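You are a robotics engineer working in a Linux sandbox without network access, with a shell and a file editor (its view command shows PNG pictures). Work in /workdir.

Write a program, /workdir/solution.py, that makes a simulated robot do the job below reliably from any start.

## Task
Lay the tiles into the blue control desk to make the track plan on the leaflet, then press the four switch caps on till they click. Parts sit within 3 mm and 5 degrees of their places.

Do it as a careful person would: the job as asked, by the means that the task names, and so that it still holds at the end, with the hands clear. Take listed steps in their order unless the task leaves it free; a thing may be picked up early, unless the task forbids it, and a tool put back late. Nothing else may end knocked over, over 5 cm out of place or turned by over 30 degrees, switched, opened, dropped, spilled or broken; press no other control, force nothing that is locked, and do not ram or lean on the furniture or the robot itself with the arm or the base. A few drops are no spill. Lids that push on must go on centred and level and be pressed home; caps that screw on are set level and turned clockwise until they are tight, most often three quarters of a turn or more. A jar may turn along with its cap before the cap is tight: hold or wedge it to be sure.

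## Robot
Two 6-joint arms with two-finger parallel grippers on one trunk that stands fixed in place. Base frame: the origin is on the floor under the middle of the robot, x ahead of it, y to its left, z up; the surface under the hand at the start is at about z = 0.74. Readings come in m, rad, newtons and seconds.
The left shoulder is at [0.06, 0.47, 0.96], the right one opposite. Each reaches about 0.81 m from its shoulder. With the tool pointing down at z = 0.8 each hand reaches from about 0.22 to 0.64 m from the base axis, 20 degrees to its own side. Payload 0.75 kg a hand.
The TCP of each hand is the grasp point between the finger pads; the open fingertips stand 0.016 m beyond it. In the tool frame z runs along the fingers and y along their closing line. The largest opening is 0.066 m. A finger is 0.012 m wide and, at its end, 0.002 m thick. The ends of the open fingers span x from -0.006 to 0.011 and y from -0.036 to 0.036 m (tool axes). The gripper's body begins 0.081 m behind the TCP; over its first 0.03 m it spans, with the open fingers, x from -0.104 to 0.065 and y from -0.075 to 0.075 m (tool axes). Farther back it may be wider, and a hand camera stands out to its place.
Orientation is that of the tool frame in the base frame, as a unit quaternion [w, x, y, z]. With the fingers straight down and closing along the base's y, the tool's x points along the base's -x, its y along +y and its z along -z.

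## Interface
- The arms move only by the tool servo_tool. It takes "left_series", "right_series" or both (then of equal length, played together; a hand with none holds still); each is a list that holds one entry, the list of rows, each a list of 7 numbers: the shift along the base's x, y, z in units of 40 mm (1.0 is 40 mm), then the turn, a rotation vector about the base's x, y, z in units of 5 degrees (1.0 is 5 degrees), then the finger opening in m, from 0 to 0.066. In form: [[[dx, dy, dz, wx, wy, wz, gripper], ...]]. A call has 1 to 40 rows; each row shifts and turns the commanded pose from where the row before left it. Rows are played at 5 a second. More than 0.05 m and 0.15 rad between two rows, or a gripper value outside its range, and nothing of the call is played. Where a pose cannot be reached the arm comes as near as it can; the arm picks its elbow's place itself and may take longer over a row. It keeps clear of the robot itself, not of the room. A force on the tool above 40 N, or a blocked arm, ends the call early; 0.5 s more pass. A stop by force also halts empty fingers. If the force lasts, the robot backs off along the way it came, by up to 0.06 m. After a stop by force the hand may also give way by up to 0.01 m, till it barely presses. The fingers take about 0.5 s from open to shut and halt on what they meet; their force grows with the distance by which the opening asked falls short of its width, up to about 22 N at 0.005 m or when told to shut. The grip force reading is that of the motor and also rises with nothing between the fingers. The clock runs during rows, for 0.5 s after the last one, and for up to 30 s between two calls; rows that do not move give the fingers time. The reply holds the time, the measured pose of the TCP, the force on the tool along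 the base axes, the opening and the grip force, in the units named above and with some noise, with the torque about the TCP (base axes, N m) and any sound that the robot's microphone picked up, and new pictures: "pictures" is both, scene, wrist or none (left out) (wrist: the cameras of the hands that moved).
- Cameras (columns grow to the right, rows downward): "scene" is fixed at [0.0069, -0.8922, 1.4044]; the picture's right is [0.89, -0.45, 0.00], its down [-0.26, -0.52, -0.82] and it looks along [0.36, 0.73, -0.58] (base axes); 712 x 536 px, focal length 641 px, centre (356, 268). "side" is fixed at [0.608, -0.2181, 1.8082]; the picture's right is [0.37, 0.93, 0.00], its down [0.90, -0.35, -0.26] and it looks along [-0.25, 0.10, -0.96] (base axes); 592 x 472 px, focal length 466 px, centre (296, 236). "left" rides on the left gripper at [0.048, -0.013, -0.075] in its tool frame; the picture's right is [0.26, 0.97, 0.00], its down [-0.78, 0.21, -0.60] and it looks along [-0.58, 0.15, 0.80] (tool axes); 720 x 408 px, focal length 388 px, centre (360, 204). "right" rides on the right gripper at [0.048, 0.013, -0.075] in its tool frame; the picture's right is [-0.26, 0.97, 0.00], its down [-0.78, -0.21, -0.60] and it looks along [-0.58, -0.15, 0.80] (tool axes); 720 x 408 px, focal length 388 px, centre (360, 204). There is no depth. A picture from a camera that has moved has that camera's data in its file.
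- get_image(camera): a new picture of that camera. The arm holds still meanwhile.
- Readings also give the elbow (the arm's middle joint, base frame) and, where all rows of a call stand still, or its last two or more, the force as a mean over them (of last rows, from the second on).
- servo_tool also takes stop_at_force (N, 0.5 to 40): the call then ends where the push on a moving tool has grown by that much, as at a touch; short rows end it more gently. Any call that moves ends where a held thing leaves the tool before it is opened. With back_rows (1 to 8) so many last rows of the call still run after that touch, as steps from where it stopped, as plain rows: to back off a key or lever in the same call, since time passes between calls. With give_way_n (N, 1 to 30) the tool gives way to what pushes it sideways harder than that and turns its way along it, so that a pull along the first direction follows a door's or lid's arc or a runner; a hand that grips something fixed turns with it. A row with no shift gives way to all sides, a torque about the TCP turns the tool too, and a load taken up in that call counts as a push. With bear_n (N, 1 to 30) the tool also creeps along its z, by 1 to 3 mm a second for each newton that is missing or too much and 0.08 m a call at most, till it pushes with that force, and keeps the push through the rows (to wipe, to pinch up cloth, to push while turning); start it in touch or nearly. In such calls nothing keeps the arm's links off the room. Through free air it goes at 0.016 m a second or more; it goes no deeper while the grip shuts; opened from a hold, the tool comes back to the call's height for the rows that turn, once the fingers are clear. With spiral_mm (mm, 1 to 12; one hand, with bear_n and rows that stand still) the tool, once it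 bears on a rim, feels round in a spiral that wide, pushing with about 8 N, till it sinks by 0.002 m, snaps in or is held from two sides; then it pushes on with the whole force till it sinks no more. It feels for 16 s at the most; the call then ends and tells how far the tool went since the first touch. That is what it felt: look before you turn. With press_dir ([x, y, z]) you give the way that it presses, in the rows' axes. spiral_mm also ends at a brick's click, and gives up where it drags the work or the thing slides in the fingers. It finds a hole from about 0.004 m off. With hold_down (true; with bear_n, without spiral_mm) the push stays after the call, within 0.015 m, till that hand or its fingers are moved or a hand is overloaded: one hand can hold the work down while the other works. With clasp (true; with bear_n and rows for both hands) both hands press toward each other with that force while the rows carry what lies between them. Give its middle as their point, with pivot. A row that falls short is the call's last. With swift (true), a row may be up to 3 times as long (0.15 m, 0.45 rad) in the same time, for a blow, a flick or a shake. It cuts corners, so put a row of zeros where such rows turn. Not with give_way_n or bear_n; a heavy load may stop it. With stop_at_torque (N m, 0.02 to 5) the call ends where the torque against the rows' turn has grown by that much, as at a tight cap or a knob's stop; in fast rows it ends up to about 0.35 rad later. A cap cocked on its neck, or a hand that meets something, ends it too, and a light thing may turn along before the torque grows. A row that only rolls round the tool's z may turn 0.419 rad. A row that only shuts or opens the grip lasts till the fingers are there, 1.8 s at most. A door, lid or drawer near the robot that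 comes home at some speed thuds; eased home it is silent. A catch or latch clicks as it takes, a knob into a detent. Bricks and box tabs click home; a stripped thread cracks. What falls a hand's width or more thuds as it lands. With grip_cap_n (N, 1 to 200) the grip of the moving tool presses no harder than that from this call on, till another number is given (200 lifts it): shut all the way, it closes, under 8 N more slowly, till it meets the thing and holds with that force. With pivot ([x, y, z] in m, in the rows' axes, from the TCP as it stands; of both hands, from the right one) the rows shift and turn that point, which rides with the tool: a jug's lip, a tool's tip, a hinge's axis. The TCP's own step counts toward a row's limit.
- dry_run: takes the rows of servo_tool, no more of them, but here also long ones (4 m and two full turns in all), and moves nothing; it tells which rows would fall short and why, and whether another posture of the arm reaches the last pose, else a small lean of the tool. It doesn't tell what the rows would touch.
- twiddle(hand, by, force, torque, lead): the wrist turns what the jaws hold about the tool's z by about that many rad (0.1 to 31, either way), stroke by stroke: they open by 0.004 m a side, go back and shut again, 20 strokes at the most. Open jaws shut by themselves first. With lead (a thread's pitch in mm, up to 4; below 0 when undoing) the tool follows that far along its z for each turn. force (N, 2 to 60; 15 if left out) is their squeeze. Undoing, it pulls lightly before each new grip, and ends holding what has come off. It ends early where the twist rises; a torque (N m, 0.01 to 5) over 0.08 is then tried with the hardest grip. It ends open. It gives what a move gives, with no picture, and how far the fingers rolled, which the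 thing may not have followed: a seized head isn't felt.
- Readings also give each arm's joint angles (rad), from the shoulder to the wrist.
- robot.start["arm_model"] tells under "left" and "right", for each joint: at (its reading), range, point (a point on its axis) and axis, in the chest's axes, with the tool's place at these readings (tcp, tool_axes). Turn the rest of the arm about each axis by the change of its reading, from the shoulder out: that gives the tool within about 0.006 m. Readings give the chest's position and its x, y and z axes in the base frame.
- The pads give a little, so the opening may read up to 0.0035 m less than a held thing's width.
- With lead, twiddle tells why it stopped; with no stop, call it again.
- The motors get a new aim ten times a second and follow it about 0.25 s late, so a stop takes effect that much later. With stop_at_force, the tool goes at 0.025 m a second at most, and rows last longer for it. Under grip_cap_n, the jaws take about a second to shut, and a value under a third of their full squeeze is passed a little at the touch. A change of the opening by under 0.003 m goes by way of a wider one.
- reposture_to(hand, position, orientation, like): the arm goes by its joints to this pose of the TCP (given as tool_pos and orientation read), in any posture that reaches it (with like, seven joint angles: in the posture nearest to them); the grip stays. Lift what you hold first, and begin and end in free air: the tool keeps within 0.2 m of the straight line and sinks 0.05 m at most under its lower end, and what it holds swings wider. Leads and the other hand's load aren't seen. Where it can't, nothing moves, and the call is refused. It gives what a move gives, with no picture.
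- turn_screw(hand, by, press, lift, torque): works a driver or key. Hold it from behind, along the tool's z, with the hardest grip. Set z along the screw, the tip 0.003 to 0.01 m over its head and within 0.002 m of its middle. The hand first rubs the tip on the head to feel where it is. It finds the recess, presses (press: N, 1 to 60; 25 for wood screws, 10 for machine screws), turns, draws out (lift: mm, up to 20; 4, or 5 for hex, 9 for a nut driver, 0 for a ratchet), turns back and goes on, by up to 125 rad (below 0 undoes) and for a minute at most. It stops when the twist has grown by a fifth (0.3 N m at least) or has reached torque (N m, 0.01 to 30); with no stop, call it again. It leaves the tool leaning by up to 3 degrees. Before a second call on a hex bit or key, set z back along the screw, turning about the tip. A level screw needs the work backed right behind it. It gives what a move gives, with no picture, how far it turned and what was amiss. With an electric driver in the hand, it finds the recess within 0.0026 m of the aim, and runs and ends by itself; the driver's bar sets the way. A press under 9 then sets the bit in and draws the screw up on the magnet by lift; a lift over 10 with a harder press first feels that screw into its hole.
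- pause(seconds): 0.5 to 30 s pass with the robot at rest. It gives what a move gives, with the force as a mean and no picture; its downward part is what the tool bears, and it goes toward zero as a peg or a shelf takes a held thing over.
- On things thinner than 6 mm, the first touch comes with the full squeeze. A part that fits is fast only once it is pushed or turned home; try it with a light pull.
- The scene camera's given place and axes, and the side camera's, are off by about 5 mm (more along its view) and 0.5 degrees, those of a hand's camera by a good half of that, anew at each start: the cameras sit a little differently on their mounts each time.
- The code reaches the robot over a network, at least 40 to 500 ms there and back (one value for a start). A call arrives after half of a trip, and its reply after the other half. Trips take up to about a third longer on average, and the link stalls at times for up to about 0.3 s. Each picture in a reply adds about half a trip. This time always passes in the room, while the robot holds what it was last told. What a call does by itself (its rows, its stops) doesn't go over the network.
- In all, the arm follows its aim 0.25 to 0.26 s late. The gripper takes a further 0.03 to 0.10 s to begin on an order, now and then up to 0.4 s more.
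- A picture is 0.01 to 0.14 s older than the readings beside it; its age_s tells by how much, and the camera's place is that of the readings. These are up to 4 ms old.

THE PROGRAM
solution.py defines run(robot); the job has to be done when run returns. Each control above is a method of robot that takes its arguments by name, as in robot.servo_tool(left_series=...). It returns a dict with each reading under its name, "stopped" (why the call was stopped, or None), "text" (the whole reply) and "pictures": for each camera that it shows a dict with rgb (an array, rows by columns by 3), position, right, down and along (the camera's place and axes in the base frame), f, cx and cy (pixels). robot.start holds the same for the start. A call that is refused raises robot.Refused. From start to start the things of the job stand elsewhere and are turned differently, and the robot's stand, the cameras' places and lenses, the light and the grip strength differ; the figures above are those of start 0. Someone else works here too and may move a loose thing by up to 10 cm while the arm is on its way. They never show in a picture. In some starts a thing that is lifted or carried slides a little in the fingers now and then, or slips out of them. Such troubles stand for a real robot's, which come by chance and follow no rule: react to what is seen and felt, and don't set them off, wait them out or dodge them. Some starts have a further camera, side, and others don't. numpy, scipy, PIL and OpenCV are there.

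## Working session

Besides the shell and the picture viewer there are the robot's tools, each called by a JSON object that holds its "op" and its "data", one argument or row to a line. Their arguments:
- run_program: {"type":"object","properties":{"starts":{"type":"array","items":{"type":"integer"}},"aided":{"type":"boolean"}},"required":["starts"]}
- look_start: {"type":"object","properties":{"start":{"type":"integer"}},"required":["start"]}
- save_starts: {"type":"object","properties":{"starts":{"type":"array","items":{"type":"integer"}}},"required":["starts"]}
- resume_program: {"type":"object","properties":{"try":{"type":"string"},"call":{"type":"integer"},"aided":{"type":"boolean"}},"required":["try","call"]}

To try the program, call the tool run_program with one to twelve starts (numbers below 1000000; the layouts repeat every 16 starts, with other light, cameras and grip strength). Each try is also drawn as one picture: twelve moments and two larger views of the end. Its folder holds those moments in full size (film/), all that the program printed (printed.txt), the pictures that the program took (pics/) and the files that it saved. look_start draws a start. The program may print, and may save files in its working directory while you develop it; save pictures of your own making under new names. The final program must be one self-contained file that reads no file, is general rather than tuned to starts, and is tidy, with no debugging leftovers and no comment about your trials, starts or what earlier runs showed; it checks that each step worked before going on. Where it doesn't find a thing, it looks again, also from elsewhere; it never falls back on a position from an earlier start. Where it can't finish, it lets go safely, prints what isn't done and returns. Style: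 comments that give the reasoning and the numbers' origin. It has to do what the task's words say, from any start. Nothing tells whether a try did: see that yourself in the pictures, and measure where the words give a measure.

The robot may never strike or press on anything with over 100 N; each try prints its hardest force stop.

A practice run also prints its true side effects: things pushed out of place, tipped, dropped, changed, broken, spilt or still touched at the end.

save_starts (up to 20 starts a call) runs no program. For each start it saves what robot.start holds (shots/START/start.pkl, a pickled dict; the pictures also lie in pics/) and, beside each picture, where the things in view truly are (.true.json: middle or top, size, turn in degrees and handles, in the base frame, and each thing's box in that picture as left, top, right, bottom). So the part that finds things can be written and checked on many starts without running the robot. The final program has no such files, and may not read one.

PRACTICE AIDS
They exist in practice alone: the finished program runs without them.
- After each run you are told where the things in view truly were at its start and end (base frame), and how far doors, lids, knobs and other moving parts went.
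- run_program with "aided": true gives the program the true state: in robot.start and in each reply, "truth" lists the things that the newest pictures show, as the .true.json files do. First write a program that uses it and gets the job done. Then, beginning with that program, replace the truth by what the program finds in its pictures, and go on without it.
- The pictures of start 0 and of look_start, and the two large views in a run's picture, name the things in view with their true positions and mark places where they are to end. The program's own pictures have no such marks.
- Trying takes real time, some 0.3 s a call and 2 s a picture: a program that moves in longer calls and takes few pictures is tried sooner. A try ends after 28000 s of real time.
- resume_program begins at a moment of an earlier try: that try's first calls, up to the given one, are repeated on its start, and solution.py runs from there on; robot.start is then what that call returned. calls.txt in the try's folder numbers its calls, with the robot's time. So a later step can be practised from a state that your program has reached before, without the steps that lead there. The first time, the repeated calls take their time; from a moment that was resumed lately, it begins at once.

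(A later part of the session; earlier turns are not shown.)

```bash
cd /workdir && cat src/70_scene.py
```

```text
# ---------------------------------------------------------------- knowing where things are

class Stuck(Exception):
    """The job cannot go on."""


GAZE = np.array([-0.46, 0.0, 0.89])     # in the tool's frame: from the camera out between the fingertips
TABLE_GRID = np.array([(x, y, TABLE_Z + TILE_HEIGHT - DESK_TOP)     # in the desk's frame
                       for x in np.arange(-0.5, 0.56, 0.02) for y in np.arange(-0.24, 0.33, 0.02)])


def gazing_at(target, distance, yaw, tilt):
    """The tool's pose whose camera has the target between the fingers, about that far off."""
    rotation = tool_rotation(yaw, tilt)
    return make_pose(rotation, target - rotation @ GAZE * (distance - 0.09))


def shows_well(view, camera, points):
    """At which points a whole tile would show, near and steeply enough, from this camera pose."""
    room = cv2.distanceTransform(view.clear, cv2.DIST_L2, 3)
    seen, rays = apply(invert(camera), points), camera[:3, 3] - points
    distance = np.linalg.norm(rays, axis=1)
    return ((sample(room, view.project(seen)[None])[0] * seen[:, 2] / view.focal > 1.5 * TILE_HALF)
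            & (distance < 0.42) & (rays[:, 2] > 0.7 * distance))


class Scene:
    """The arms, the desk and the parts, as the hand cameras have seen them."""

    def __init__(self, robot):
        self.calibration = Calibration(robot.start, {hand: Chain(robot.start, hand) for hand in HANDS})
        self.room = Room(self.calibration)
        self.arms = [Arm(robot, hand, self.calibration, self.room) for hand in reversed(HANDS)]
        self.active = None
        self.loose = []         # parts with their poses in the base frame
        self.fitted = []        # parts with their poses in the desk's frame
        self.open_views = {}    # for each arm a view with its fingers wide open

    @property
    def desk(self):
        return self.calibration.desk

    def all_parts(self):
        return self.loose + [Part(part.kind, self.desk @ part.pose) for part in self.fitted]

    @staticmethod
    def parking(arm):
        """High before the arm's own shoulder and a little outward, beyond the other arm's reach."""
        turn = rot_z(math.copysign(15 * DEG, arm.chain.shoulder[1]))
        return make_pose(turn @ DOWN, arm.chain.shoulder + turn @ (0.26, 0, 0.05))

    def use(self, arm):
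        """Only one arm is over the table at a time."""
        if self.active not in (None, arm):
            if not any(self.active.travel(self.parking(self.active)) for _ in range(3)):
                raise Stuck(f"the {self.active.hand} arm doesn't get out of the way")
        self.active = arm

    def calibrate(self):
        for arm in self.arms:
            arm.opening = WIDE_OPEN
            arm.go_directly(arm.angles_for(self.parking(arm)))
            self.sight_fingers(arm, arm.look())
        self.discover_desk()
        views = []
        for arm in sorted(self.arms, key=lambda arm: arm is not self.active):
            self.use(arm)
            views += self.calibrate_arm(arm)
            side = -np.sign(arm.chain.shoulder[1])
            tools = self.gazes(arm, apply(self.desk, (side * LEAFLET[0] / 2, 0.17, 0)))
            if len(tools):
                arm.travel(tools[abs(arm.angles_for(tools)[:, [3, 5]]).sum(1).argmin()])
                views.append(arm.look())
        for view in views:
            next(arm for arm in self.arms if arm.hand == view.hand).place_view(view)
        self.room.find_leaflet(views)
        for view in views:
            self.notice(view)

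    def gazes(self, arm, target):
        """Poses for looking at a target that are safe for an arm which is some centimetres off."""
        tools = np.array([gazing_at(target, distance, yaw * DEG, tilt * DEG) for distance in (0.24, 0.3, 0.36)
                          for yaw in range(0, 360, 20) for tilt in range(-20, 51, 10)])
        return tools[(arm.strain(tools) < 0.3) & (self.room.clearance(tools) > 0.04) & (tools[:, 2, 3] > CRUISE_Z)]

    def sight_fingers(self, arm, view):
        view.uncover()
        fit = search_fit(view, finger_edges(view.opening), invert(self.calibration.mount(arm.hand)),
                         spread_of(3, 3, 0.3, 0.3), radii=(20, 10, 4, 2))
        note("fingers", arm.hand, "%.2f" % fit.quality)  # DEV
        if fit.quality > 0.75:
            self.calibration.add(view, fit, of_desk=False)
            self.open_views[arm] = view
        arm.place_view(view)

    def discover_desk(self):
        """Look down on the table from the height at which the hands start, till the desk shows."""
        right, left = self.arms
        for arm, x, y in ((right, 0.35, -0.12), (right, 0.35, -0.3), (right, 0.3, -0.02), (right, 0.3, -0.5),
                          (left, 0.35, 0.05), (left, 0.35, 0.25)):
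            if self.active not in (None, arm):
                self.active.go_directly(self.active.angles_for(self.parking(self.active)))
            self.active = arm
            arm.go_directly(arm.angles_for(make_pose(tool_rotation(0, 5 * DEG), (x, y, TABLE_Z + 0.29))))
            view = arm.look()
            fit = self.match_desk(view, find_desk(view, (0.15, 0.75, y - 0.35, y + 0.35), np.arange(0, 180, 4) * DEG))
            note("discover", "%.2f %.2f" % (fit.quality, fit.visible), to_vector(view.camera @ fit.pose))  # DEV
            if fit.quality > 0.85 and fit.visible > 0.5:
                self.calibration.expect_desk(view.camera @ fit.pose)
                self.calibration.add(view, fit, of_desk=True)
                return
        raise Stuck("the control desk was not found")

    @staticmethod
    def match_desk(view, rough):
        """The pockets also match one place along or half a turn round, so all these are tried."""
        guesses = [invert(view.camera) @ rough @ level_pose(x * PITCH, y * PITCH, 0, yaw)
                   for x, y in ((0, 0), (1, 0), (-1, 0), (0, 1), (0, -1)) for yaw in (0, math.pi)]
        fits = [search_fit(view, DESK_EDGES, guess, spread_of(4, 12, 3, 2), tries=3) for guess in guesses]
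        return max(fits, key=lambda fit: fit.quality * min(fit.visible, 0.4))

    def calibrate_arm(self, arm):
        """Look at the desk from five postures that differ as much as they can."""
        tools, views = self.gazes(arm, self.desk[:3, 3]), []
        postures = arm.angles_for(tools) * (3, 2, 2, 1, 1.5, 0.7)
        novelty, sightings = 100 + tools[:, 2, 3], 0
        for _ in range(min(10, len(tools))):
            choice = novelty.argmax()
            novelty = np.minimum(novelty, np.linalg.norm(postures - postures[choice], axis=1))
            arm.travel(tools[choice])
            view = arm.look()
            views.append(view)
            if sightings == 0 or arm not in self.open_views:
                self.sight_fingers(arm, view)
            fit = search_fit(view, DESK_EDGES, invert(view.camera) @ self.desk, spread_of(4, 4, 1, 1), tries=3)
            if fit.quality < 0.8:
                x, y = self.desk[:2, 3]
                fit = self.match_desk(view, find_desk(view, (x - 0.2, x + 0.2, y - 0.2, y + 0.2),
                                                      yaw_of(self.desk) + np.arange(-12, 13, 3) * DEG))
            note("calib", arm.hand, "%.2f %.2f" % (fit.quality, fit.visible), show(invert(self.desk) @ view.camera @ fit.pose))  # DEV
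            if fit.quality > 0.8 and abs(yaw_of(invert(self.desk) @ view.camera @ fit.pose)) < 20 * DEG:
                self.calibration.add(view, fit, of_desk=True)
                sightings += 1
            if sightings >= 5 and arm in self.open_views:
                note("values", self.calibration.values * 1000)  # DEV
                return views
        raise Stuck(f"the {arm.hand} hand's camera could not be calibrated")

    def sight_desk(self, arm, view, held=None):
        """The desk's pose as this very view has it, which cancels what the calibration misses."""
        points, eye = apply(self.desk, DESK_EDGES[:, :3]), view.camera[:3, 3]
        hidden = np.zeros(len(points), bool)
        for part in self.all_parts() + ([held] if held else []):
            hidden |= behind(eye, points, shifted(part.pose, UP * MM), half_of(part.kind) + 1.5 * MM, height_of(part.kind) + 2 * MM)
        fit = Fit(view, DESK_EDGES[~hidden], invert(view.camera) @ self.desk, spread_of(1, 0.7, 0.25, 0.3), (6, 4, 2, 2))
        note("  desk", "%.2f" % fit.quality, fit.count, show(invert(self.desk) @ view.camera @ fit.pose))  # DEV
        if fit.quality < 0.6 or fit.count < 40:
            return self.desk
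        self.calibration.add(view, fit, of_desk=True)
        arm.place_view(view)
        return view.camera @ fit.pose

    def notice(self, view):
        """Bring the list of loose parts up to date with what this view shows."""
        grid = apply(self.desk, TABLE_GRID)
        shown = grid[view.shows(view.pixels_of(grid)) & (np.linalg.norm(grid - view.camera[:3, 3], axis=1) < 0.45)]
        if len(shown) == 0:
            return
        (x0, y0, _), (x1, y1, _) = shown.min(0) - 0.03, shown.max(0) + 0.03
        found = []
        for part in itertools.chain(find_tiles(view, (x0, x1, y0, y1)), find_caps(view, (x0, x1, y0, y1))):
            if (self.room.in_sight(view.camera[:3, 3], part.pose[None, :3, 3])[0]
                    and all(apart(part.pose, other.pose) > half_of(other.kind) for other in found)):
                found.append(part)
        self.loose = [part for part in self.loose
                      if not shows_well(view, view.camera, part.pose[None, :3, 3])[0]
                      and all(apart(part.pose, other.pose) > 20 * MM for other in found)] + found
        note("notice", [(p.kind, (p.pose[:2, 3] * 1000).round().tolist()) for p in found], len(self.loose))  # DEV

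    def search(self, kinds, near=None, looks=16):
        """Look over the table, always where least has been seen, till parts of these kinds are known."""
        grid = apply(self.desk, TABLE_GRID)
        grid = grid[np.minimum(self.room.furniture_distance(grid), self.room.desk_distance(grid)) > CAP_RADIUS]
        centre, width = (self.desk, 0.35) if near is None else (near, 0.08)
        interest = 1 / (1 + (np.linalg.norm(grid[:, :2] - centre[:2, 3], axis=1) / width) ** 4)
        viewpoints = []
        for _ in range(looks):
            known = [part.kind for part in self.loose]
            if all(known.count(kind) >= kinds.count(kind) for kind in kinds):
                return
            viewpoints = viewpoints or self.viewpoints(grid)
            gains = [interest[shown].sum() * (2 if arm is self.active else 1) for arm, _, shown in viewpoints]
            arm, tool, shown = viewpoints.pop(int(np.argmax(gains)))
            self.use(arm)
            arm.opening = WIDE_OPEN
            arm.travel(tool)
            self.notice(arm.look())
            interest[shown] *= 0.02

    def viewpoints(self, grid):
        """Easy poses for looking at the table, each with the points of the grid that it shows."""
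        random = np.random.default_rng(len(self.calibration.sightings))
        tools = np.array([gazing_at(target, random.uniform(0.26, 0.36), random.uniform(-math.pi, math.pi),
                                    random.uniform(0, 35) * DEG) for target in random.choice(grid, 1000)])
        viewpoints = []
        for arm in self.arms:
            for tool in tools[(arm.strain(tools) < 0.1) & (tools[:, 2, 3] > CRUISE_Z)][:200]:
                camera = tool @ self.calibration.mount(arm.hand)
                shown = np.flatnonzero(shows_well(self.open_views[arm], camera, grid))
                viewpoints.append((arm, tool, shown[self.room.in_sight(camera[:3, 3], grid[shown])]))
        return viewpoints
```

```bash
cd /workdir && cat src/80_job.py devtail.py build.sh
```

```text
# ---------------------------------------------------------------- planning a grip

TILTS = np.arange(-25, 26, 5) * DEG
DETOUR = 3.0                # the strain that is worth setting a part down and gripping it anew
FINGER_GAP = 4 * MM         # how far each finger opens to let go
PAD_MIDDLE = 3.8 * MM       # along the tool's x
# The end of a finger: the corners of its tip and its outer corners 12 and 24 mm up.
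FINGER_END = np.array([(-1, 0, 16), (9, 0, 16), (-1, 2, 16), (9, 2, 16),
                       (-5, 5, 4), (11, 7, 4), (-10, 8, -8), (14, 12, -8)]) * MM


def grip_depth(kind):
    """How far the fingertips reach down a part's side.

    A tile is held high up, so that its foot is in the pocket before they meet its neighbours.
    """
    return 6.5 * MM if is_tile(kind) else 11 * MM


def finger_ends(opening):
    one = FINGER_END + (0, opening / 2, 0)
    return np.vstack([one, one * (1, -1, 1)])


def grips_of(kind):
    """The tool's poses in the part's frame, and the strain that their tilt counts for."""
    depth, grips = grip_depth(kind), []
    turns = range(4) if is_tile(kind) else [0]
    for turn, tilt in itertools.product(turns, TILTS):
        rotation = tool_rotation(turn * 90 * DEG, tilt)
        position = -rotation @ (PAD_MIDDLE, 0, 16 * MM - 0.4 * depth)
        position[2] = -depth - (FINGER_END @ rotation[2]).min()
        grips.append(make_pose(rotation, position))
    return np.array(grips), np.tile(((TILTS - 3 * DEG) / (30 * DEG)) ** 2, len(turns))


def like_poses(kind, pose):
    """The poses in which a part looks as it does in this one."""
    step = 90 * SAME_AFTER.get(kind, 4) if is_tile(kind) else 15
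    return np.array([pose @ level_pose(0, 0, 0, turn * DEG) for turn in range(0, 360, step)])


def reach_opening(kind):
    return 2 * half_of(kind) + 17 * MM


class Job:
    def __init__(self, robot):
        self.scene = Scene(robot)
        self.steps = [Part(PLAN[row][column][0], cell_pose(row, column)
                           @ level_pose(0, 0, HEAD_HEIGHT, PLAN[row][column][1] * 90 * DEG)) for row, column in CELLS]
        self.steps += [Part(kind, shifted(cell_pose(row, column), UP * (HEAD_HEIGHT + CAP_HEIGHT + MM)))
                       for kind, row, column in CAP_PLAN]

    def finger_room(self, tools, opening, but=None):
        points = carried(tools, finger_ends(opening))
        return np.min([self.scene.room.desk_distance(points)]
                      + [part_distance(part, points) for part in self.scene.all_parts() if part is not but], axis=(0, -1))

    def free_spots(self, kind, but=None):
        """Poses on the bare table, where both arms reach best."""
        desk = self.scene.desk
        grid = apply(desk, TABLE_GRID[TABLE_GRID[:, 1] > -0.21])
        grid[:, 2] = TABLE_Z + height_of(kind)
        room = np.min([self.scene.room.desk_distance(grid), self.scene.room.furniture_distance(grid) - 0.04]
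                      + [part_distance(part, grid) for part in self.scene.loose if part is not but], axis=0)
        stretch = np.max([np.linalg.norm((grid - arm.chain.shoulder)[:, :2], axis=1) for arm in self.scene.arms], axis=0)
        stretch[room < 1.4 * half_of(kind) + 14 * MM] = np.inf
        spots = []
        for _ in range(6):
            spot = grid[stretch.argmin()]
            stretch[np.linalg.norm(grid - spot, axis=1) < 0.035] = np.inf
            spots += [level_pose(*spot, turn * DEG) for turn in range(0, 360, 15)]
        return np.array(spots)

    def goal_strain(self, arm, step, grips):
        """For each of the goal's like poses and each grip."""
        tools = like_poses(step.kind, self.scene.desk @ step.pose)[:, None] @ grips
        crowded = self.finger_room(tools, 2 * (half_of(step.kind) + FINGER_GAP)) < MM
        return np.maximum(arm.strain(tools), arm.strain(at_cruise(tools))) + 0.4 * crowded

    def plan(self, part, step):
        """The arm and grip for taking this part, and spots to set it down with their further strain."""
        grips, tilted = grips_of(part.kind)
        spots = self.free_spots(part.kind, but=part)
        tools = like_poses(part.kind, part.pose)[:, None] @ grips
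        tight = np.maximum(1 - self.finger_room(tools, reach_opening(part.kind), but=part) / (4 * MM), 0) * 8
        taking, placing, resting = [], [], []
        for arm in self.scene.arms:
            taking.append(np.maximum(arm.strain(tools), arm.strain(at_cruise(tools))) + tight + tilted
                          + 0.1 * (arm is not self.scene.active))
            placing.append(self.goal_strain(arm, step, grips).min(0) + tilted)
            resting.append(arm.strain(spots[:, None] @ grips) + 0.5 * tilted)
        taking, placing, resting = np.array(taking), np.array(placing)[:, None], np.array(resting)
        onward = DETOUR + (resting + placing).min((0, 2))
        total = taking + np.minimum(placing, (resting + onward[:, None]).min(1, keepdims=True))
        arm, like, grip = np.unravel_index(total.argmin(), total.shape)
        note("plan", part.kind, self.scene.arms[arm].hand, "turn", like, grip // len(TILTS), "tilt %.0f" % (TILTS[grip % len(TILTS)] / DEG), "total %.2f direct %.2f" % (total.min(), (taking + placing).min()))  # DEV
        return total.min(), self.scene.arms[arm], invert(part.pose) @ tools[like, grip], spots, onward

    def measure(self, view, kind, pose, spread):
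        """The part's pose if it shows near this one."""
        guess = invert(view.camera) @ pose
        fit = search_fit(view, edges_of(kind), guess, spread, enough=0.75)
        part = (name_tile if is_tile(kind) else name_cap)(view, view.camera @ fit.pose)
        note("  measure", kind, "%.2f %.2f" % (fit.quality, fit.visible), part and part.kind, np.round(LAST[1:], 3).tolist(), show(invert(guess) @ fit.pose))  # DEV
        return view.camera @ fit.pose if fit.quality > 0.55 and part and part.kind == kind else None

    def sink(self, arm, point, target, step=5 * MM):
        """Lower a point of the tool to the target in short steps; tell how far over it the point stops."""
        height, halts = (apply(arm.tool, point) - target)[2], 0
        for _ in range(14):
            if height < 0.8 * MM or halts == 2:
                break
            drop = height / math.ceil(height / step)
            done = arm.nudge(point, target + UP * (height - drop))
            before, height = height, (apply(arm.tool, point) - target)[2]
            halts = 2 if not done else halts + 1 if before - height < 0.3 * drop else 0
        return height

    @staticmethod
    def hover(arm, tool):
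        """A pose over this one from which the camera has what lay between the fingers in full view."""
        ways = [tool[:3, :3] @ (GAZE * share + UP * (1 - share)) for share in (0.8, 0.5, 0.25, 0)]
        tools = np.array([shifted(tool, way / way[2] * 40 * MM) for way in ways])
        return tools[np.argmin(np.minimum(arm.strain(tools), 99).round() + np.array([0.1, 0.2, 0.3, 0.4]))]

    def pick(self, arm, part, grip):
        """Grip the part; give its pose in the tool's frame, or None if it isn't held."""
        self.scene.use(arm)
        arm.opening = reach_opening(part.kind)
        tool = part.pose @ grip
        arm.travel(self.hover(arm, tool))
        view = arm.look()
        pose = self.measure(view, part.kind, part.pose, spread_of(5, 3, 0.5, 3 if is_tile(part.kind) else 0.1))
        self.scene.loose.remove(part)
        if pose is None:
            self.scene.notice(view)
            return None
        tool = pose @ grip
        arm.move(shifted(tool, UP * (grip_depth(part.kind) + 6 * MM)))
        tip = np.array([PAD_MIDDLE, 0, 16 * MM])
        if self.sink(arm, tip, apply(tool, tip), step=9 * MM) < 2 * MM:
            arm.set_fingers(0)
            note("  width %.1f" % (arm.width * 1000), show(invert(tool) @ arm.tool))  # DEV
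            if self.holds(arm, part.kind):
                pose = self.measure(arm.look(), part.kind, arm.tool @ invert(grip), spread_of(1.5, 1.5, 0.7, 1))
                if pose is not None:
                    return invert(arm.tool) @ pose
            arm.set_fingers(reach_opening(part.kind))
        arm.move(shifted(arm.tool, UP * 20 * MM))
        self.scene.loose.append(part)
        return None

    @staticmethod
    def holds(arm, kind):
        return -5 * MM < arm.width - 2 * half_of(kind) < 2 * MM

    def let_go(self, arm, kind):
        """Open, rise and look at what was set down."""
        arm.set_fingers(2 * (half_of(kind) + FINGER_GAP))
        tool = arm.tool
        arm.move(shifted(tool, UP * 25 * MM))
        arm.opening = WIDE_OPEN
        arm.move(self.hover(arm, tool))
        return arm.look()

    def carry(self, arm, step, held, spots, onward):
        """Take the held part to its goal or to a spot from where the goal is reached."""
        kind, scene = step.kind, self.scene
        goals = like_poses(kind, step.pose)
        for _ in range(5):
            grip = invert(held)
            strains = np.r_[self.goal_strain(arm, step, grip[None])[:, 0], arm.strain(spots @ grip) + np.minimum(onward, 50)]
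            choice = strains.argmin()
            note("carry", kind, "choice", choice, len(goals), "%.2f" % strains[choice])  # DEV
            home = choice < len(goals)
            place = scene.desk @ goals[choice] if home else spots[choice - len(goals)]
            pinned = any(apart(cell_pose(row, column), step.pose) < MM for _, row, column in CAP_PLAN)
            entry = (PIN_HEIGHT if pinned else HEAD_HEIGHT - 3 * MM) + height_of(kind) - step.pose[2, 3] if home else 15 * MM
            if apart(arm.tool, place @ grip) > 10 * MM:
                arm.travel(at_cruise(place @ grip))
            if self.holds(arm, kind):
                arm.move(shifted(place @ grip, UP * (entry + 10 * MM)))
            if not self.holds(arm, kind):
                note("DROPPED", kind)  # DEV
                arm.set_fingers(WIDE_OPEN)
                return arm.tool @ held
            view = arm.look()
            pose = self.measure(view, kind, arm.tool @ held, spread_of(1.5, 1.5, 3, 1))
            if pose is None:
                pose = self.measure(view, kind, arm.tool @ held, spread_of(5, 4, 12, 3))
            if pose is not None:
                slid = to_vector(invert(arm.tool @ held) @ pose)
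                held = invert(arm.tool) @ pose
                if np.linalg.norm(slid[:3]) > 3 * MM or np.linalg.norm(slid[3:]) > 4 * DEG:
                    continue
            if home:
                place = scene.sight_desk(arm, view, Part(kind, arm.tool @ held)) @ goals[choice]
            tool = place @ invert(held)
            arm.move(shifted(tool, UP * (entry + 4 * MM)))
            rises = np.arange(0, 16, 0.5) * MM
            room = self.finger_room(np.array([shifted(tool, UP * rise) for rise in rises]), 2 * (half_of(kind) + FINGER_GAP))
            rise = rises[np.argmax(room > 0.7 * MM)]
            bottom = -UP * height_of(kind)
            left = self.sink(arm, apply(held, bottom), apply(place, bottom) + UP * rise, step=5 * MM if home else 10 * MM)
            note("  sunk: rise %.1f left %.1f" % (rise * 1000, left * 1000), show(invert(place) @ arm.tool @ held))  # DEV
            if home and is_tile(kind) and left > 3 * MM:
                arm.move(shifted(arm.tool, UP * (entry + 10 * MM - left)))
                continue
            if home and not is_tile(kind):
                arm.send([np.zeros(6)] * 10, bear_n=12, press_dir=[0, 0, -1])
                note(arm.reply["text"], show(invert(place) @ arm.tool @ held))  # DEV
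            break
        view = self.let_go(arm, kind)
        if home:
            place = scene.sight_desk(arm, view, Part(kind, place)) @ goals[choice]
        pose = self.measure(view, kind, place, spread_of(2, 3, 3, 2))
        if pose is not None:
            off = to_vector(invert(place) @ pose)
            if home and np.linalg.norm(off[:3]) < 2 * MM and np.linalg.norm(off[3:]) < 4 * DEG:
                scene.fitted.append(step)
            else:
                scene.loose.append(Part(kind, pose))
        return place

    def do_step(self, step):
        scene, last_seen = self.scene, None
        for _ in range(5):
            note("== step", step.kind)  # DEV
            scene.search([step.kind], near=last_seen)
            plans = [(*self.plan(part, step), part) for part in scene.loose if part.kind == step.kind]
            if not plans:
                return
            strain, arm, grip, spots, onward, part = min(plans, key=lambda plan: plan[0])
            if strain == math.inf:
                return
            last_seen = part.pose
            held = self.pick(arm, part, grip)
            if held is not None:
                last_seen = self.carry(arm, step, held, spots, onward)
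            if step in scene.fitted:
                return

    def do(self):
        self.scene.calibrate()
        self.scene.search([step.kind for step in self.steps])
        for step in self.steps:
            self.do_step(step)
        self.scene.use(None)


def run(robot):
    job = Job(robot)
    job.do()
    print("not done:", [step.kind for step in job.steps if step not in job.scene.fitted])


# ---- development only
import pickle as _pickle, time as _time
np.set_printoptions(precision=1, suppress=True, linewidth=220)
_STATE = {"n": 0, "pic": 0, "t": 0.0, "file": "dbg.txt"}
def note(*a):
    with open(_STATE["file"], "a") as f: print("c%d p%d %.0fs" % (_STATE["n"], _STATE["pic"], _STATE["t"]), *a, file=f)
def show(pose):
    v = to_vector(pose); return "%s %s" % (v[:3] * 1000, v[3:] / DEG)
class Recorder:
    def __init__(s, robot):
        s.robot = robot; s.start = robot.start; s.Refused = robot.Refused
        s.live = type(robot).__name__ != "Replay"
        s.log("start", {}, robot.start)
    def log(s, name, kw, r):
        if not s.live: return
        r = dict(r); r["pictures"] = {c: {k: v for k, v in p.items() if k != "rgb"} for c, p in (r.get("pictures") or {}).items()}
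        with open("log.pkl", "ab") as f: _pickle.dump((name, kw, r, _STATE["pic"]), f)
    def __getattr__(s, name):
        def call(**kw):
            r = getattr(s.robot, name)(**kw)
            _STATE["n"] += 1; _STATE["pic"] += bool(r.get("pictures")); _STATE["t"] = r.get("time_s", _STATE["t"])
            s.log(name, kw, r)
            extra = [l for l in r["text"].split("\n") if not l.startswith(("left_", "right_", "chest", "time")) and "allow a turn" not in l]
            if r["stopped"] or (extra and name != "get_image"): note("  !!", r["stopped"], extra)
            return r
        return call

main = run
def run(robot):
    import traceback
    t0 = _time.time(); c0 = _time.process_time()
    try: main(Recorder(robot))
    except Exception: print(traceback.format_exc()[-1500:])
    note("real %.0f s, cpu %.0f s" % (_time.time() - t0, _time.process_time() - c0))
#!/bin/bash
# build.sh [final]
cd /workdir
if [ "$1" = final ]; then cat src/*.py | grep -v '# DEV$' > solution.py; else cat src/*.py devtail.py $1 > solution.py; fi
python3 -c "import ast;ast.parse(open('solution.py').read())" && wc -l solution.py
```

{"op": "run_program", "data": {
  "starts": [1,2,4,6],
  "aided": true
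}}

```text
start 1: the program ran to its end; ended at 810 s after 393 calls; force stops 0; side effects: none; picture: runs/011_start1/film.png
truly, at the start (base frame, m): buffer stop tile middle [0.256, -0.216, 0.751], turned -27.0 degrees; platform tile middle [0.432, 0.243, 0.751], turned 92.0 degrees; curve tile middle [0.423, -0.293, 0.751], turned -67.0 degrees; engine shed tile middle [0.459, 0.153, 0.751], turned -145.0 degrees; signal tile middle [0.248, -0.054, 0.751], turned -22.0 degrees; points tile middle [0.261, -0.436, 0.751], turned -129.0 degrees; points tile middle [0.592, 0.181, 0.751], turned 175.0 degrees; mirrored points tile middle [0.33, 0.065, 0.751], turned 167.0 degrees; blank tile middle [0.609, -0.448, 0.751], turned 142.0 degrees; curve tile middle [0.372, 0.171, 0.751], turned 111.0 degrees; straight tile middle [0.215, 0.17, 0.751], turned 94.0 degrees; turntable tile middle [0.343, -0.422, 0.751], turned -27.0 degrees; black switch cap middle [0.291, 0.131, 0.748], turned -17.0 degrees; black switch cap middle [0.292, -0.308, 0.748], turned -166.0 degrees; black switch cap middle [0.487, -0.285, 0.748], turned 37.0 degrees; green switch cap middle [0.419, 0.041, 0.748], turned -44.0 degrees
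truly, at the end (base frame, m): buffer stop tile middle [0.256, -0.216, 0.751], turned -27.0 degrees; platform tile middle [0.432, 0.243, 0.751], turned 92.0 degrees; curve tile middle [0.423, -0.293, 0.751], turned -67.0 degrees; engine shed tile middle [0.459, 0.153, 0.751], turned -145.0 degrees; signal tile middle [0.248, -0.054, 0.751], turned -22.0 degrees; points tile middle [0.261, -0.436, 0.751], turned -129.0 degrees; points tile middle [0.592, 0.181, 0.751], turned 175.0 degrees; mirrored points tile middle [0.33, 0.065, 0.751], turned 167.0 degrees; blank tile middle [0.609, -0.448, 0.751], turned 142.0 degrees; curve tile middle [0.372, 0.171, 0.751], turned 111.0 degrees; straight tile middle [0.215, 0.17, 0.751], turned 94.0 degrees; turntable tile middle [0.343, -0.422, 0.751], turned -27.0 degrees; black switch cap middle [0.388, -0.17, 0.773], turned -76.0 degrees; black switch cap middle [0.387, -0.126, 0.774], turned 132.0 degrees; black switch cap middle [0.378, -0.089, 0.786], turned -54.0 degrees; green switch cap middle [0.342, -0.172, 0.774], turned -45.0 degrees

start 2: the program ran to its end; ended at 762 s after 397 calls; force stops 0; side effects: none; picture: runs/011_start2/film.png
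truly, at the start (base frame, m): buffer stop tile middle [0.261, -0.117, 0.751], turned -1.0 degrees; platform tile middle [0.438, 0.123, 0.751], turned -105.0 degrees; curve tile middle [0.489, -0.474, 0.751], turned 137.0 degrees; engine shed tile middle [0.619, 0.217, 0.751], turned 150.0 degrees; signal tile middle [0.285, 0.021, 0.751], turned 122.0 degrees; points tile middle [0.533, -0.279, 0.751], turned 26.0 degrees; points tile middle [0.445, 0.191, 0.751], turned -176.0 degrees; mirrored points tile middle [0.358, -0.226, 0.751], turned 119.0 degrees; blank tile middle [0.64, -0.342, 0.751], turned 76.0 degrees; curve tile middle [0.493, 0.259, 0.751], turned 85.0 degrees; straight tile middle [0.352, 0.175, 0.751], turned 81.0 degrees; turntable tile middle [0.256, -0.287, 0.751], turned 166.0 degrees; black switch cap middle [0.296, 0.126, 0.748], turned -90.0 degrees; black switch cap middle [0.349, -0.321, 0.748], turned -178.0 degrees; black switch cap middle [0.483, -0.336, 0.748], turned -92.0 degrees; green switch cap middle [0.548, -0.093, 0.748], turned 124.0 degrees
truly, at the end (base frame, m): buffer stop tile middle [0.261, -0.117, 0.751], turned -1.0 degrees; platform tile middle [0.438, 0.123, 0.751], turned -105.0 degrees; curve tile middle [0.489, -0.474, 0.751], turned 137.0 degrees; engine shed tile middle [0.619, 0.217, 0.751], turned 150.0 degrees; signal tile middle [0.285, 0.021, 0.751], turned 122.0 degrees; points tile middle [0.533, -0.279, 0.751], turned 26.0 degrees; points tile middle [0.445, 0.191, 0.751], turned -176.0 degrees; mirrored points tile middle [0.358, -0.226, 0.751], turned 119.0 degrees; blank tile middle [0.64, -0.342, 0.751], turned 76.0 degrees; curve tile middle [0.493, 0.259, 0.751], turned 85.0 degrees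; straight tile middle [0.352, 0.175, 0.751], turned 81.0 degrees; turntable tile middle [0.256, -0.287, 0.751], turned 166.0 degrees; black switch cap middle [0.439, -0.121, 0.774], turned 141.0 degrees; black switch cap middle [0.432, -0.071, 0.775], turned 129.0 degrees; black switch cap middle [0.429, -0.038, 0.786], turned 179.0 degrees; green switch cap middle [0.389, -0.118, 0.775], turned -12.0 degrees

start 4: the program ran to its end; ended at 554 s after 239 calls; force stops 0; side effects: none; picture: runs/011_start4/film.png
truly, at the start (base frame, m): buffer stop tile middle [0.323, -0.251, 0.751], turned 179.0 degrees; platform tile middle [0.679, 0.233, 0.751], turned -128.0 degrees; curve tile middle [0.455, -0.239, 0.751], turned 29.0 degrees; engine shed tile middle [0.402, 0.211, 0.751], turned -84.0 degrees; signal tile middle [0.29, 0.095, 0.751], turned -179.0 degrees; points tile middle [0.467, -0.35, 0.751], turned -30.0 degrees; points tile middle [0.44, 0.125, 0.751], turned -21.0 degrees; mirrored points tile middle [0.235, -0.175, 0.751], turned -128.0 degrees; blank tile middle [0.217, -0.3, 0.751], turned -87.0 degrees; curve tile middle [0.477, 0.224, 0.751], turned 101.0 degrees; straight tile middle [0.255, 0.176, 0.751], turned -180.0 degrees; turntable tile middle [0.376, -0.354, 0.751], turned 10.0 degrees; black switch cap middle [0.617, 0.194, 0.748], turned 95.0 degrees; black switch cap middle [0.384, -0.232, 0.748], turned -175.0 degrees; black switch cap middle [0.537, -0.361, 0.748], turned -150.0 degrees; green switch cap middle [0.291, 0.234, 0.748], turned 14.0 degrees
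truly, at the end (base frame, m): buffer stop tile middle [0.323, -0.251, 0.751], turned 179.0 degrees; platform tile middle [0.679, 0.233, 0.751], turned -128.0 degrees; curve tile middle [0.455, -0.239, 0.751], turned 29.0 degrees; engine shed tile middle [0.402, 0.211, 0.751], turned -84.0 degrees; signal tile middle [0.29, 0.095, 0.751], turned -179.0 degrees; points tile middle [0.467, -0.35, 0.751], turned -30.0 degrees; points tile middle [0.44, 0.125, 0.751], turned -21.0 degrees; mirrored points tile middle [0.235, -0.175, 0.751], turned -128.0 degrees; blank tile middle [0.217, -0.3, 0.751], turned -87.0 degrees; curve tile middle [0.477, 0.224, 0.751], turned 101.0 degrees; straight tile middle [0.255, 0.176, 0.751], turned -180.0 degrees; turntable tile middle [0.376, -0.354, 0.751], turned 10.0 degrees; black switch cap middle [0.617, 0.194, 0.748], turned 95.0 degrees; black switch cap middle [0.391, -0.026, 0.773], turned 126.0 degrees; black switch cap middle [0.575, -0.321, 0.748], turned -171.0 degrees; green switch cap middle [0.345, -0.12, 0.774], turned 130.0 degrees

start 6: the program ran to its end; ended at 349 s after 166 calls; force stops 0; side effects: none; picture: runs/011_start6/film.png
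truly, at the start (base frame, m): buffer stop tile middle [0.447, -0.209, 0.751], turned 167.0 degrees; platform tile middle [0.544, 0.099, 0.751], turned -20.0 degrees; curve tile middle [0.328, -0.096, 0.751], turned -91.0 degrees; engine shed tile middle [0.315, 0.194, 0.751], turned 120.0 degrees; signal tile middle [0.306, 0.016, 0.751], turned -165.0 degrees; points tile middle [0.583, -0.216, 0.751], turned -109.0 degrees; points tile middle [0.582, 0.239, 0.751], turned 176.0 degrees; mirrored points tile middle [0.288, -0.298, 0.751], turned -27.0 degrees; blank tile middle [0.342, -0.402, 0.751], turned -66.0 degrees; curve tile middle [0.486, 0.182, 0.751], turned -90.0 degrees; straight tile middle [0.441, 0.268, 0.751], turned -1.0 degrees; turntable tile middle [0.605, -0.314, 0.751], turned -18.0 degrees; black switch cap middle [0.72, 0.284, 0.748], turned 2.0 degrees; black switch cap middle [0.635, -0.375, 0.748], turned -117.0 degrees; black switch cap middle [0.605, -0.046, 0.748], turned 7.0 degrees; green switch cap middle [0.446, 0.089, 0.748], turned 156.0 degrees
truly, at the end (base frame, m): buffer stop tile middle [0.447, -0.209, 0.751], turned 167.0 degrees; platform tile middle [0.544, 0.099, 0.751], turned -20.0 degrees; curve tile middle [0.328, -0.096, 0.751], turned -91.0 degrees; engine shed tile middle [0.315, 0.194, 0.751], turned 120.0 degrees; signal tile middle [0.306, 0.016, 0.751], turned -165.0 degrees; points tile middle [0.583, -0.216, 0.751], turned -109.0 degrees; points tile middle [0.582, 0.239, 0.751], turned 176.0 degrees; mirrored points tile middle [0.288, -0.298, 0.751], turned -27.0 degrees; blank tile middle [0.342, -0.402, 0.751], turned -66.0 degrees; curve tile middle [0.486, 0.182, 0.751], turned -90.0 degrees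; straight tile middle [0.441, 0.268, 0.751], turned -1.0 degrees; turntable tile middle [0.605, -0.314, 0.751], turned -18.0 degrees; black switch cap middle [0.72, 0.284, 0.748], turned 2.0 degrees; black switch cap middle [0.479, -0.084, 0.786], turned 160.0 degrees; black switch cap middle [0.605, -0.046, 0.748], turned 7.0 degrees; blue control desk middle [0.479, -0.061, 0.763], turned -92.0 degrees
```

```bash
cd /workdir && for s in 1 2 4 6; do echo "--- $s"; cat runs/011_start$s/printed.txt | tail -8; grep -E "PROBE|PUSH|!!|width" runs/011_start$s/dbg.txt | cut -c1-200; done
```

```text
--- 1
c41 p16 129s   width 19.0 [-0.3  0.4  0.1] [-0.3 -0.6  0. ]
c50 p18 144s PROBE right 0 [-0. -0.] [ 1.4  1.5 13.8] [-0.   0.3  8.2] [-0.2  0.3  5.5] IN
c59 p19 156s PROBE right 0 [ 0.9 -0.4] [ 1.3  0.7 14.8] [ 0.8 -0.4  8.9] [ 0.1 -0.5  3.6] IN
c69 p20 176s PROBE right 0 [-2.   0.4] [-1.1  2.2 14.4] [-2.4  0.4  9.6] [-2.1  0.7  9.1] [-2.7 -2.2  0.4] IN
c79 p21 196s PROBE right 0 [ 1.4 -0.6] [ 1.5 -0.8 13.5] [ 1.6 -0.7 10.6] [ 2.1 -0.   9.6] [-0.4  0.2  2.3] IN
c89 p22 216s PROBE right 0 [-0. -0.] [ 0.9  1.4 14.2] [-0.4  0.1  8.2] [-0.1  0.4  7.9] [ 0.5 -2.   7.6] 
c98 p23 228s PROBE right 0 [2.  1.6] [ 2.2  1.8 12.3] [2.5 2.  9. ] [0.9 0.7 4.2] IN
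c108 p24 249s PROBE right 0 [-0.  0.] [ 0.6  0.9 13.8] [-0.   0.3  8.6] [0.3 1.1 6.6] [-1.2 -0.9  2.6] IN
c110 p24 251s PUSH 4 [-1.3 -0.8  1.6] [-0.7, -0.5, 1.8]
c111 p24 253s PUSH 6 [-1.4 -0.8  1.1] [0.3, 0.6, 3.8]
c112 p24 254s PUSH 8 [-1.2 -0.7 -0.6] [-0.5, 0.2, 6.3]
c113 p24 255s PUSH 10 [-1.2 -0.6 -0.9] [4.9, 7.1, 9.2]
c114 p24 256s   !! None ['heard: snap']
c114 p24 256s PUSH 12 [-1.3 -0.6 -1.7] [8.0, 10.1, 12.8]
c115 p24 258s   !! None ['heard: pop']
c126 p27 276s   width 19.0 [ 0.3 -0.8  0.4] [-0.9 -0.7 -0. ]
c136 p29 297s PROBE right 1 [-0. -0.] [ 1.2  0.9 13.6] [0.3 0.3 8.9] [0.4 1.1 8. ] [-1.6  1.2  7.5] 
c146 p30 317s PROBE right 1 [-0.2  1. ] [ 1.1  2.4 15. ] [ 0.1  1.8 10.1] [0.4 2.8 9.8] [-0.7  3.   9.4] 
c156 p31 337s PROBE right 1 [0.1 2. ] [ 1.3  2.6 13.6] [ 1.5  2.8 10.9] [ 1.4  3.8 10.4] [-1.4  6.5  9.6] 
c166 p32 357s PROBE right 1 [-1.2 -0.9] [-0.6 -0.5 13.7] [-0.1  0.5 11.9] [-0.   0.9 11.5] [-1.8  3.  11.1] 
c176 p33 376s PROBE right 1 [ 0. -0.] [ 0.4  0.9 13.3] [ 1.6  1.1 11.6] [ 1.3  1.9 11.4] [-0.8  4.1 10.8] 
c186 p34 396s PROBE right 1 [2.  1.5] [ 2.7  1.5 14. ] [ 2.9  1.3 11.6] [ 2.7  2.5 11.3] [-0.3  6.1  9.7] 
c196 p35 416s PROBE right 1 [-0.  0.] [ 1.7  1.4 14.2] [ 1.1  1.6 11.2] [ 1.1  2.2 10.8] [-1.6  4.2 10.2] 
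c210 p38 437s   width 18.9 [ 0.8 -0.1  0.4] [-0.2  0.5  0.6]
c221 p40 465s PROBE right 2 [-0.  0.] [ 1.3  0.4 13.7] [0.4 0.2 8.9] [0.3 0.4 8.7] [0.1 0.  7.3] 
c231 p41 485s PROBE right 2 [-0.8  0.6] [-1.   2.2 13.1] [-1.1  1.5  8.9] [-0.6  1.5  8.6] [ 1.  -0.4  8.2] 
c241 p42 505s PROBE right 2 [0.7 1.9] [ 0.8  2.7 14.2] [1.5 2.5 8.7] [1.7 2.9 8.4] [2.6 2.6 7.8] 
c251 p43 525s PROBE right 2 [1.1 1.1] [ 1.8  1.3 13.3] [0.6 0.7 8.8] [1.  1.1 8.2] [1.2 0.7 8. ] 
c261 p44 545s PROBE right 2 [0. 0.] [-0.7  1.1 12.9] [-0.8  0.7  8.8] [-0.4  0.6  8.4] [ 0.9 -2.   7.9] 
c271 p45 565s PROBE right 2 [-0.5 -2.4] [ 0.  -2.2 14.5] [-0.1 -2.2  8.4] [ 0.3 -1.9  8.1] [-5.1 -4.8  1.1] IN
c281 p46 585s PROBE right 2 [0. 0.] [ 1.   2.3 15. ] [-0.1  0.9  9.2] [-0.4  0.1  7.8] [ 0.9 -1.8  7.2] 
c295 p49 611s   width 19.0 [-0.4 -0.4 -0. ] [ 0.2 -0.3  0.2]
c305 p51 632s PROBE right 3 [0. 0.] [ 0.2  1.4 13.5] [0.3 0.3 9.1] [0.2 0.3 8.7] [0.5 0.9 7.5] 
c315 p52 651s PROBE right 3 [ 0.2 -1. ] [ 1.2 -0.7 12.8] [ 1.  -0.5  9.5] [1.5 0.5 8.9] [-0.1  1.4  8.8] 
c325 p53 671s PROBE right 3 [ 1.4 -1.4] [ 2.3 -0.6 14.1] [ 2.9 -1.1  9.5] [ 3.5 -0.5  9.1] [ 6.9 -7.5  4. ] IN
c335 p54 691s PROBE right 3 [1.4 0.6] [ 2.3  0.8 13.5] [1.7 0.4 9.6] [1.8 0.9 8.9] [-0.3  2.9  8.7] 
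c345 p55 710s PROBE right 3 [ 0. -0.] [ 0.6  0.5 12. ] [0.4 1.3 9.7] [0.4 1.8 9.2] [-0.7  2.5  9.1] 
c355 p56 729s PROBE right 3 [1.4 2.1] [ 3.   3.5 14.9] [1.6 2.8 9. ] [1.4 3.3 8.7] [0.3 4.  8.5] 
c365 p57 749s PROBE right 3 [0. 0.] [ 1.4  1.1 13. ] [-0.1  0.7  9.6] [-0.4  1.1  9.2] [-1.3  2.4  8.8] 
--- 2
c51 p21 143s   width 19.0 [-0.3  1.7  0.5] [-0.2  0.4  0.3]
c60 p23 156s PROBE right 0 [-0. -0.] [ 0.9  0.6 12.9] [-0.5 -0.2  7.3] [-0.8 -0.5  4.4] IN
c70 p24 174s PROBE right 0 [ 0.7 -0.7] [ 1.8  0.1 14. ] [ 1.8  0.1 10.3] [1.7 0.1 9.8] [-2.6 -2.   2.5] IN
c80 p25 192s PROBE right 0 [-0.5  1.9] [ 2.1  2.3 14.5] [0.9 1.5 9.8] [1.  1.8 9.7] [-2.3 -1.1  4.7] IN
c90 p26 211s PROBE right 0 [-1.4  0.5] [-1.2 -0.9 10.7] [-0.5  0.9  8.8] [-1.  -0.3  6. ] [-2.4 -1.7  3.5] IN
c100 p27 228s PROBE right 0 [-0. -0.] [-1.4  1.3 11.8] [0.  0.3 9.4] [0.1 0.6 9.3] [ 0.2 -1.2  9.1] 
c110 p28 246s PROBE right 0 [-2.  -1.5] [-1.8 -1.3 12.9] [-1.4 -1.   9.3] [-1.3 -0.6  9.1] [-2.2 -1.5  9.2] 
c120 p29 264s PROBE right 0 [ 0. -0.] [-1.  -0.4 10.7] [0.5 1.4 9.8] [0.4 1.4 9.3] [-0.9 -0.4  6. ] IN
c132 p32 280s   width 19.0 [-0.5 -0.1 -0.2] [ 0.1  0.  -0.5]
c141 p34 294s PROBE right 1 [ 0. -0.] [ 0.4  1.2 13.8] [-0.   0.4  8.9] [-1.1 -0.5  5.9] IN
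c151 p35 312s PROBE right 1 [0.2 1. ] [-0.4  1.7 12.5] [0.8 2.  9.9] [1.2 2.4 9.6] [-0.8 -0.6  0.7] IN
c161 p36 330s PROBE right 1 [-1.9  0.8] [ 0.   2.3 15.2] [-1.9  1.1  9.4] [-1.7  1.3  9.4] [-3.  -2.4  4.2] IN
c171 p37 348s PROBE right 1 [1.  1.1] [ 2.3  1.5 13.9] [2.2 1.4 9.3] [2.5 2.5 8.3] [0.4 3.7 7.6] 
c181 p38 366s PROBE right 1 [0. 0.] [ 0.5  0.6 13.4] [ 0.4  0.9 10.4] [0.9 1.7 9.9] [-1.   1.9  9.9] 
c191 p39 384s PROBE right 1 [-1.5  2. ] [-1.4  3.4 13.3] [-2.1  3.1 10.4] [-1.9  3.5 10.1] [-4.1 -0.1  3.5] IN
c201 p40 403s PROBE right 1 [-0.  0.] [ 1.3  0.  13.3] [ 1.5  1.4 11.1] [ 1.2  2.4 10.9] [-4.1  3.5  9.5] 
c215 p43 428s   width 19.0 [-0.5  0.7 -0.1] [-0.2 -0.1 -0.4]
c225 p45 448s PROBE right 2 [ 0. -0.] [ 0.2  0.5 12.6] [0.8 0.5 9.4] [1.2 0.6 9.2] [ 1.1 -0.9  8.7] 
c235 p46 466s PROBE right 2 [ 0.4 -0.9] [ 1.6 -0.6 13.6] [ 0.8 -1.1  9.4] [ 1.1 -0.8  9. ] [ 0.4 -0.8  8.9] 
c245 p47 484s PROBE right 2 [-1.5  1.4] [-1.2  1.7 13.6] [-1.5  1.3  9.3] [-1.5  1.4  8.9] [-2.1  0.5  8.8] 
c255 p48 502s PROBE right 2 [1.5 0. ] [ 1.9  0.7 14.3] [1.9 0.9 9.4] [2.3 1.4 8.9] [1.8 0.5 8.8] 
c265 p49 520s PROBE right 2 [ 0. -0.] [ 0.   1.3 14.7] [-0.7  0.5  9.3] [-0.5  0.6  9. ] [ 0.1 -0.9  8.8] 
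c275 p50 538s PROBE right 2 [ 2.5 -0.5] [ 2.3 -0.  12.9] [2.8 0.2 9. ] [3.2 0.2 8.6] [ 4.1 -2.   8. ] 
c285 p51 556s PROBE right 2 [ 0. -0.] [ 0.8  1.4 13.5] [0.3 0.5 8.9] [0.5 0.3 8.7] [ 1.8 -1.6  8.9] 
c299 p54 574s   width 18.6 [-0.7  1.2  1.9] [ 0.1 -0.  -0. ]
c309 p56 594s PROBE right 3 [ 0. -0.] [ 0.7  0.5 14.1] [0.  0.4 9.6] [0.1 0.4 9.2] [-1.   1.2  8.3] 
c319 p57 613s PROBE right 3 [ 0.5 -0.8] [ 1.4  0.1 13.9] [-0.1 -1.   8.6] [-0.1 -0.8  8.2] [-1.1 -0.7  8.2] 
c329 p58 631s PROBE right 3 [-0. -2.] [-0.2 -1.3 12.7] [ 0.4 -0.8 11. ] [ 0.1 -1.4  8.5] [-0.7 -2.5  8.2] 
c339 p59 649s PROBE right 3 [-1.5  0.2] [-0.9  2.2 14.1] [-1.9  0.7  8.4] [-1.6  0.9  8.1] [-2.3  0.4  8.2] 
c349 p60 668s PROBE right 3 [0. 0.] [ 0.5  0.9 13.9] [-0.2  0.9  8.2] [-0.1  1.1  7.7] [-1.4  1.1  7.8] 
c359 p61 686s PROBE right 3 [-0.2 -2.5] [-0.1 -2.  13.3] [ 0.6 -2.9  9.3] [ 0.5 -2.9  8.3] [-0.2 -3.   8.4] 
c369 p62 704s PROBE right 3 [ 0. -0.] [ 0.1  1.1 13.6] [0.3 0.8 8.5] [0.5 0.9 8.1] [-0.3  0.3  7.9] 
--- 4
c47 p18 159s   width 18.9 [-2.1  1.4 -0.6] [ 0.2 -0.3  0. ]
c56 p20 174s PROBE right 0 [-0.  0.] [ 1.2  0.8 13.8] [-0.4 -0.7  7.5] [-0.6 -0.9  2.9] IN
c66 p21 194s PROBE right 0 [0.2 1. ] [ 1.1  1.5 14. ] [ 1.1  2.3 10.1] [1.2 2.6 9.8] [-0.6  0.2  1.3] IN
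c76 p22 216s PROBE right 0 [ 2.  -0.4] [ 1.1 -0.4 11.6] [ 1.3  0.6 11. ] [ 1.9  1.7 10.6] [-1.  -0.7  2.1] IN
c86 p23 237s PROBE right 0 [-1.3 -0.8] [ 0.3  0.4 14.3] [-0.5  0.   9.1] [-0.7 -0.1  7.4] [-3.3 -2.5  3.2] IN
c96 p24 257s PROBE right 0 [-0. -0.] [ 1.6 -0.6 13.1] [-0.4 -0.4  7.8] [-0.5 -0.6  6. ] [-1.3 -1.3  5. ] IN
c106 p25 277s PROBE right 0 [2.5 0.4] [ 3.6  2.8 14.9] [2.5 1.5 9.7] [2.6 1.6 9.6] [1.7 2.1 8.2] 
c116 p26 298s PROBE right 0 [-0. -0.] [-0.4 -0.9 11.2] [ 0.5  1.7 11.4] [ 0.3  1.8 10.9] [-0.7  2.1 10.8] 
c129 p29 318s   width 0.0 [ 2.4  0.2 -0.3] [ 0.5 -0.4  0.3]
c141 p31 341s   width 18.9 [-0.4 -1.6  0.3] [-0.3  0.7  0.3]
c151 p33 365s PROBE left 3 [0. 0.] [ 0.1 -0.7 12.7] [-0.1 -0.6  9.7] [ 0.2 -0.3  9.2] [0.2 0.8 9.4] 
c161 p34 385s PROBE left 3 [ 0.2 -1. ] [ 0.7 -2.7 13.3] [ 0.2 -2.3  9.5] [ 0.4 -2.2  9.3] [ 0.4 -1.9  9.3] 
c171 p35 406s PROBE left 3 [-1.9  0.5] [-1.3 -1.8 16.8] [-2.1  0.2  9.7] [-2.1  0.6  9.6] [-1.6  3.   9.7] 
c181 p36 426s PROBE left 3 [-0.6 -1.4] [ 1.2 -2.7 15. ] [ 0.1 -1.9  9.7] [ 0.3 -2.3  9.5] [-0.7 -1.8  9.7] 
c191 p37 447s PROBE left 3 [-0. -0.] [-0.6  0.1 11.6] [-0.  -1.1  9.6] [-0.2 -0.5  9.4] [1.8 1.3 9.6] 
c201 p38 468s PROBE left 3 [1.6 1.9] [ 3.2  0.2 16.5] [2.8 1.6 9.6] [2.9 1.3 9.4] [2.5 0.6 9.3] 
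c211 p39 488s PROBE left 3 [ 0. -0.] [ 1.  -0.8 14.8] [ 0.5 -0.9  9.5] [ 0.2 -0.5  9.5] [-0.2 -1.7  9.5] 
--- 6
c66 p27 189s   width 19.0 [-0.5  0.3  0.6] [-0.1  0.2  0. ]
c76 p29 208s PROBE right 1 [-0. -0.] [ 1.1  0.7 13.4] [-0.1 -0.   7.1] [-0.4 -0.3  4.5] IN
c85 p30 218s PROBE right 1 [-0.3  1. ] [ 0.5  1.4 12.9] [0.4 1.1 9.5] [-0.6 -0.2  3. ] IN
c95 p31 236s PROBE right 1 [-0.9 -1.8] [-1.1 -1.  12.8] [-0.8 -1.2  9.5] [-0.5 -0.6  6.4] [-3.4 -3.5  2.7] IN
c104 p32 246s PROBE right 1 [ 0.6 -1.4] [ 1.9  0.4 16.8] [ 0.6 -0.1  9.5] [-0.8 -0.7  5.3] IN
c113 p33 256s PROBE right 1 [-0. -0.] [ 0.3  0.6 13. ] [-0.2 -0.4  7.3] [-0.4 -0.5  4.2] IN
c123 p34 274s PROBE right 1 [2.3 1. ] [ 2.3 -0.3 10.8] [2.6 2.1 9.8] [2.7 2.2 9.6] [-1.2 -0.5  2.1] IN
c132 p35 284s PROBE right 1 [ 0. -0.] [-0.2  0.8 12.7] [0.2 0.8 9.7] [-0.3 -0.8  5.1] IN
c134 p35 286s PUSH 4 [-0.6 -0.9  5.8] [-0.1, -0.4, 2.6]
c135 p35 287s PUSH 6 [-0.7 -1.   3.4] [4.0, 3.5, 4.0]
c136 p35 288s PUSH 8 [-0.9 -1.4  0.8] [1.2, -2.1, 7.1]
c137 p35 289s PUSH 10 [-0.8 -1.4  0.6] [-1.2, -1.7, 9.9]
c138 p35 290s   !! None ['heard: snap']
c138 p35 290s PUSH 12 [-0.6 -1.2 -0.4] [10.8, 11.6, 14.4]
c139 p35 292s   !! None ['heard: pop']
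```

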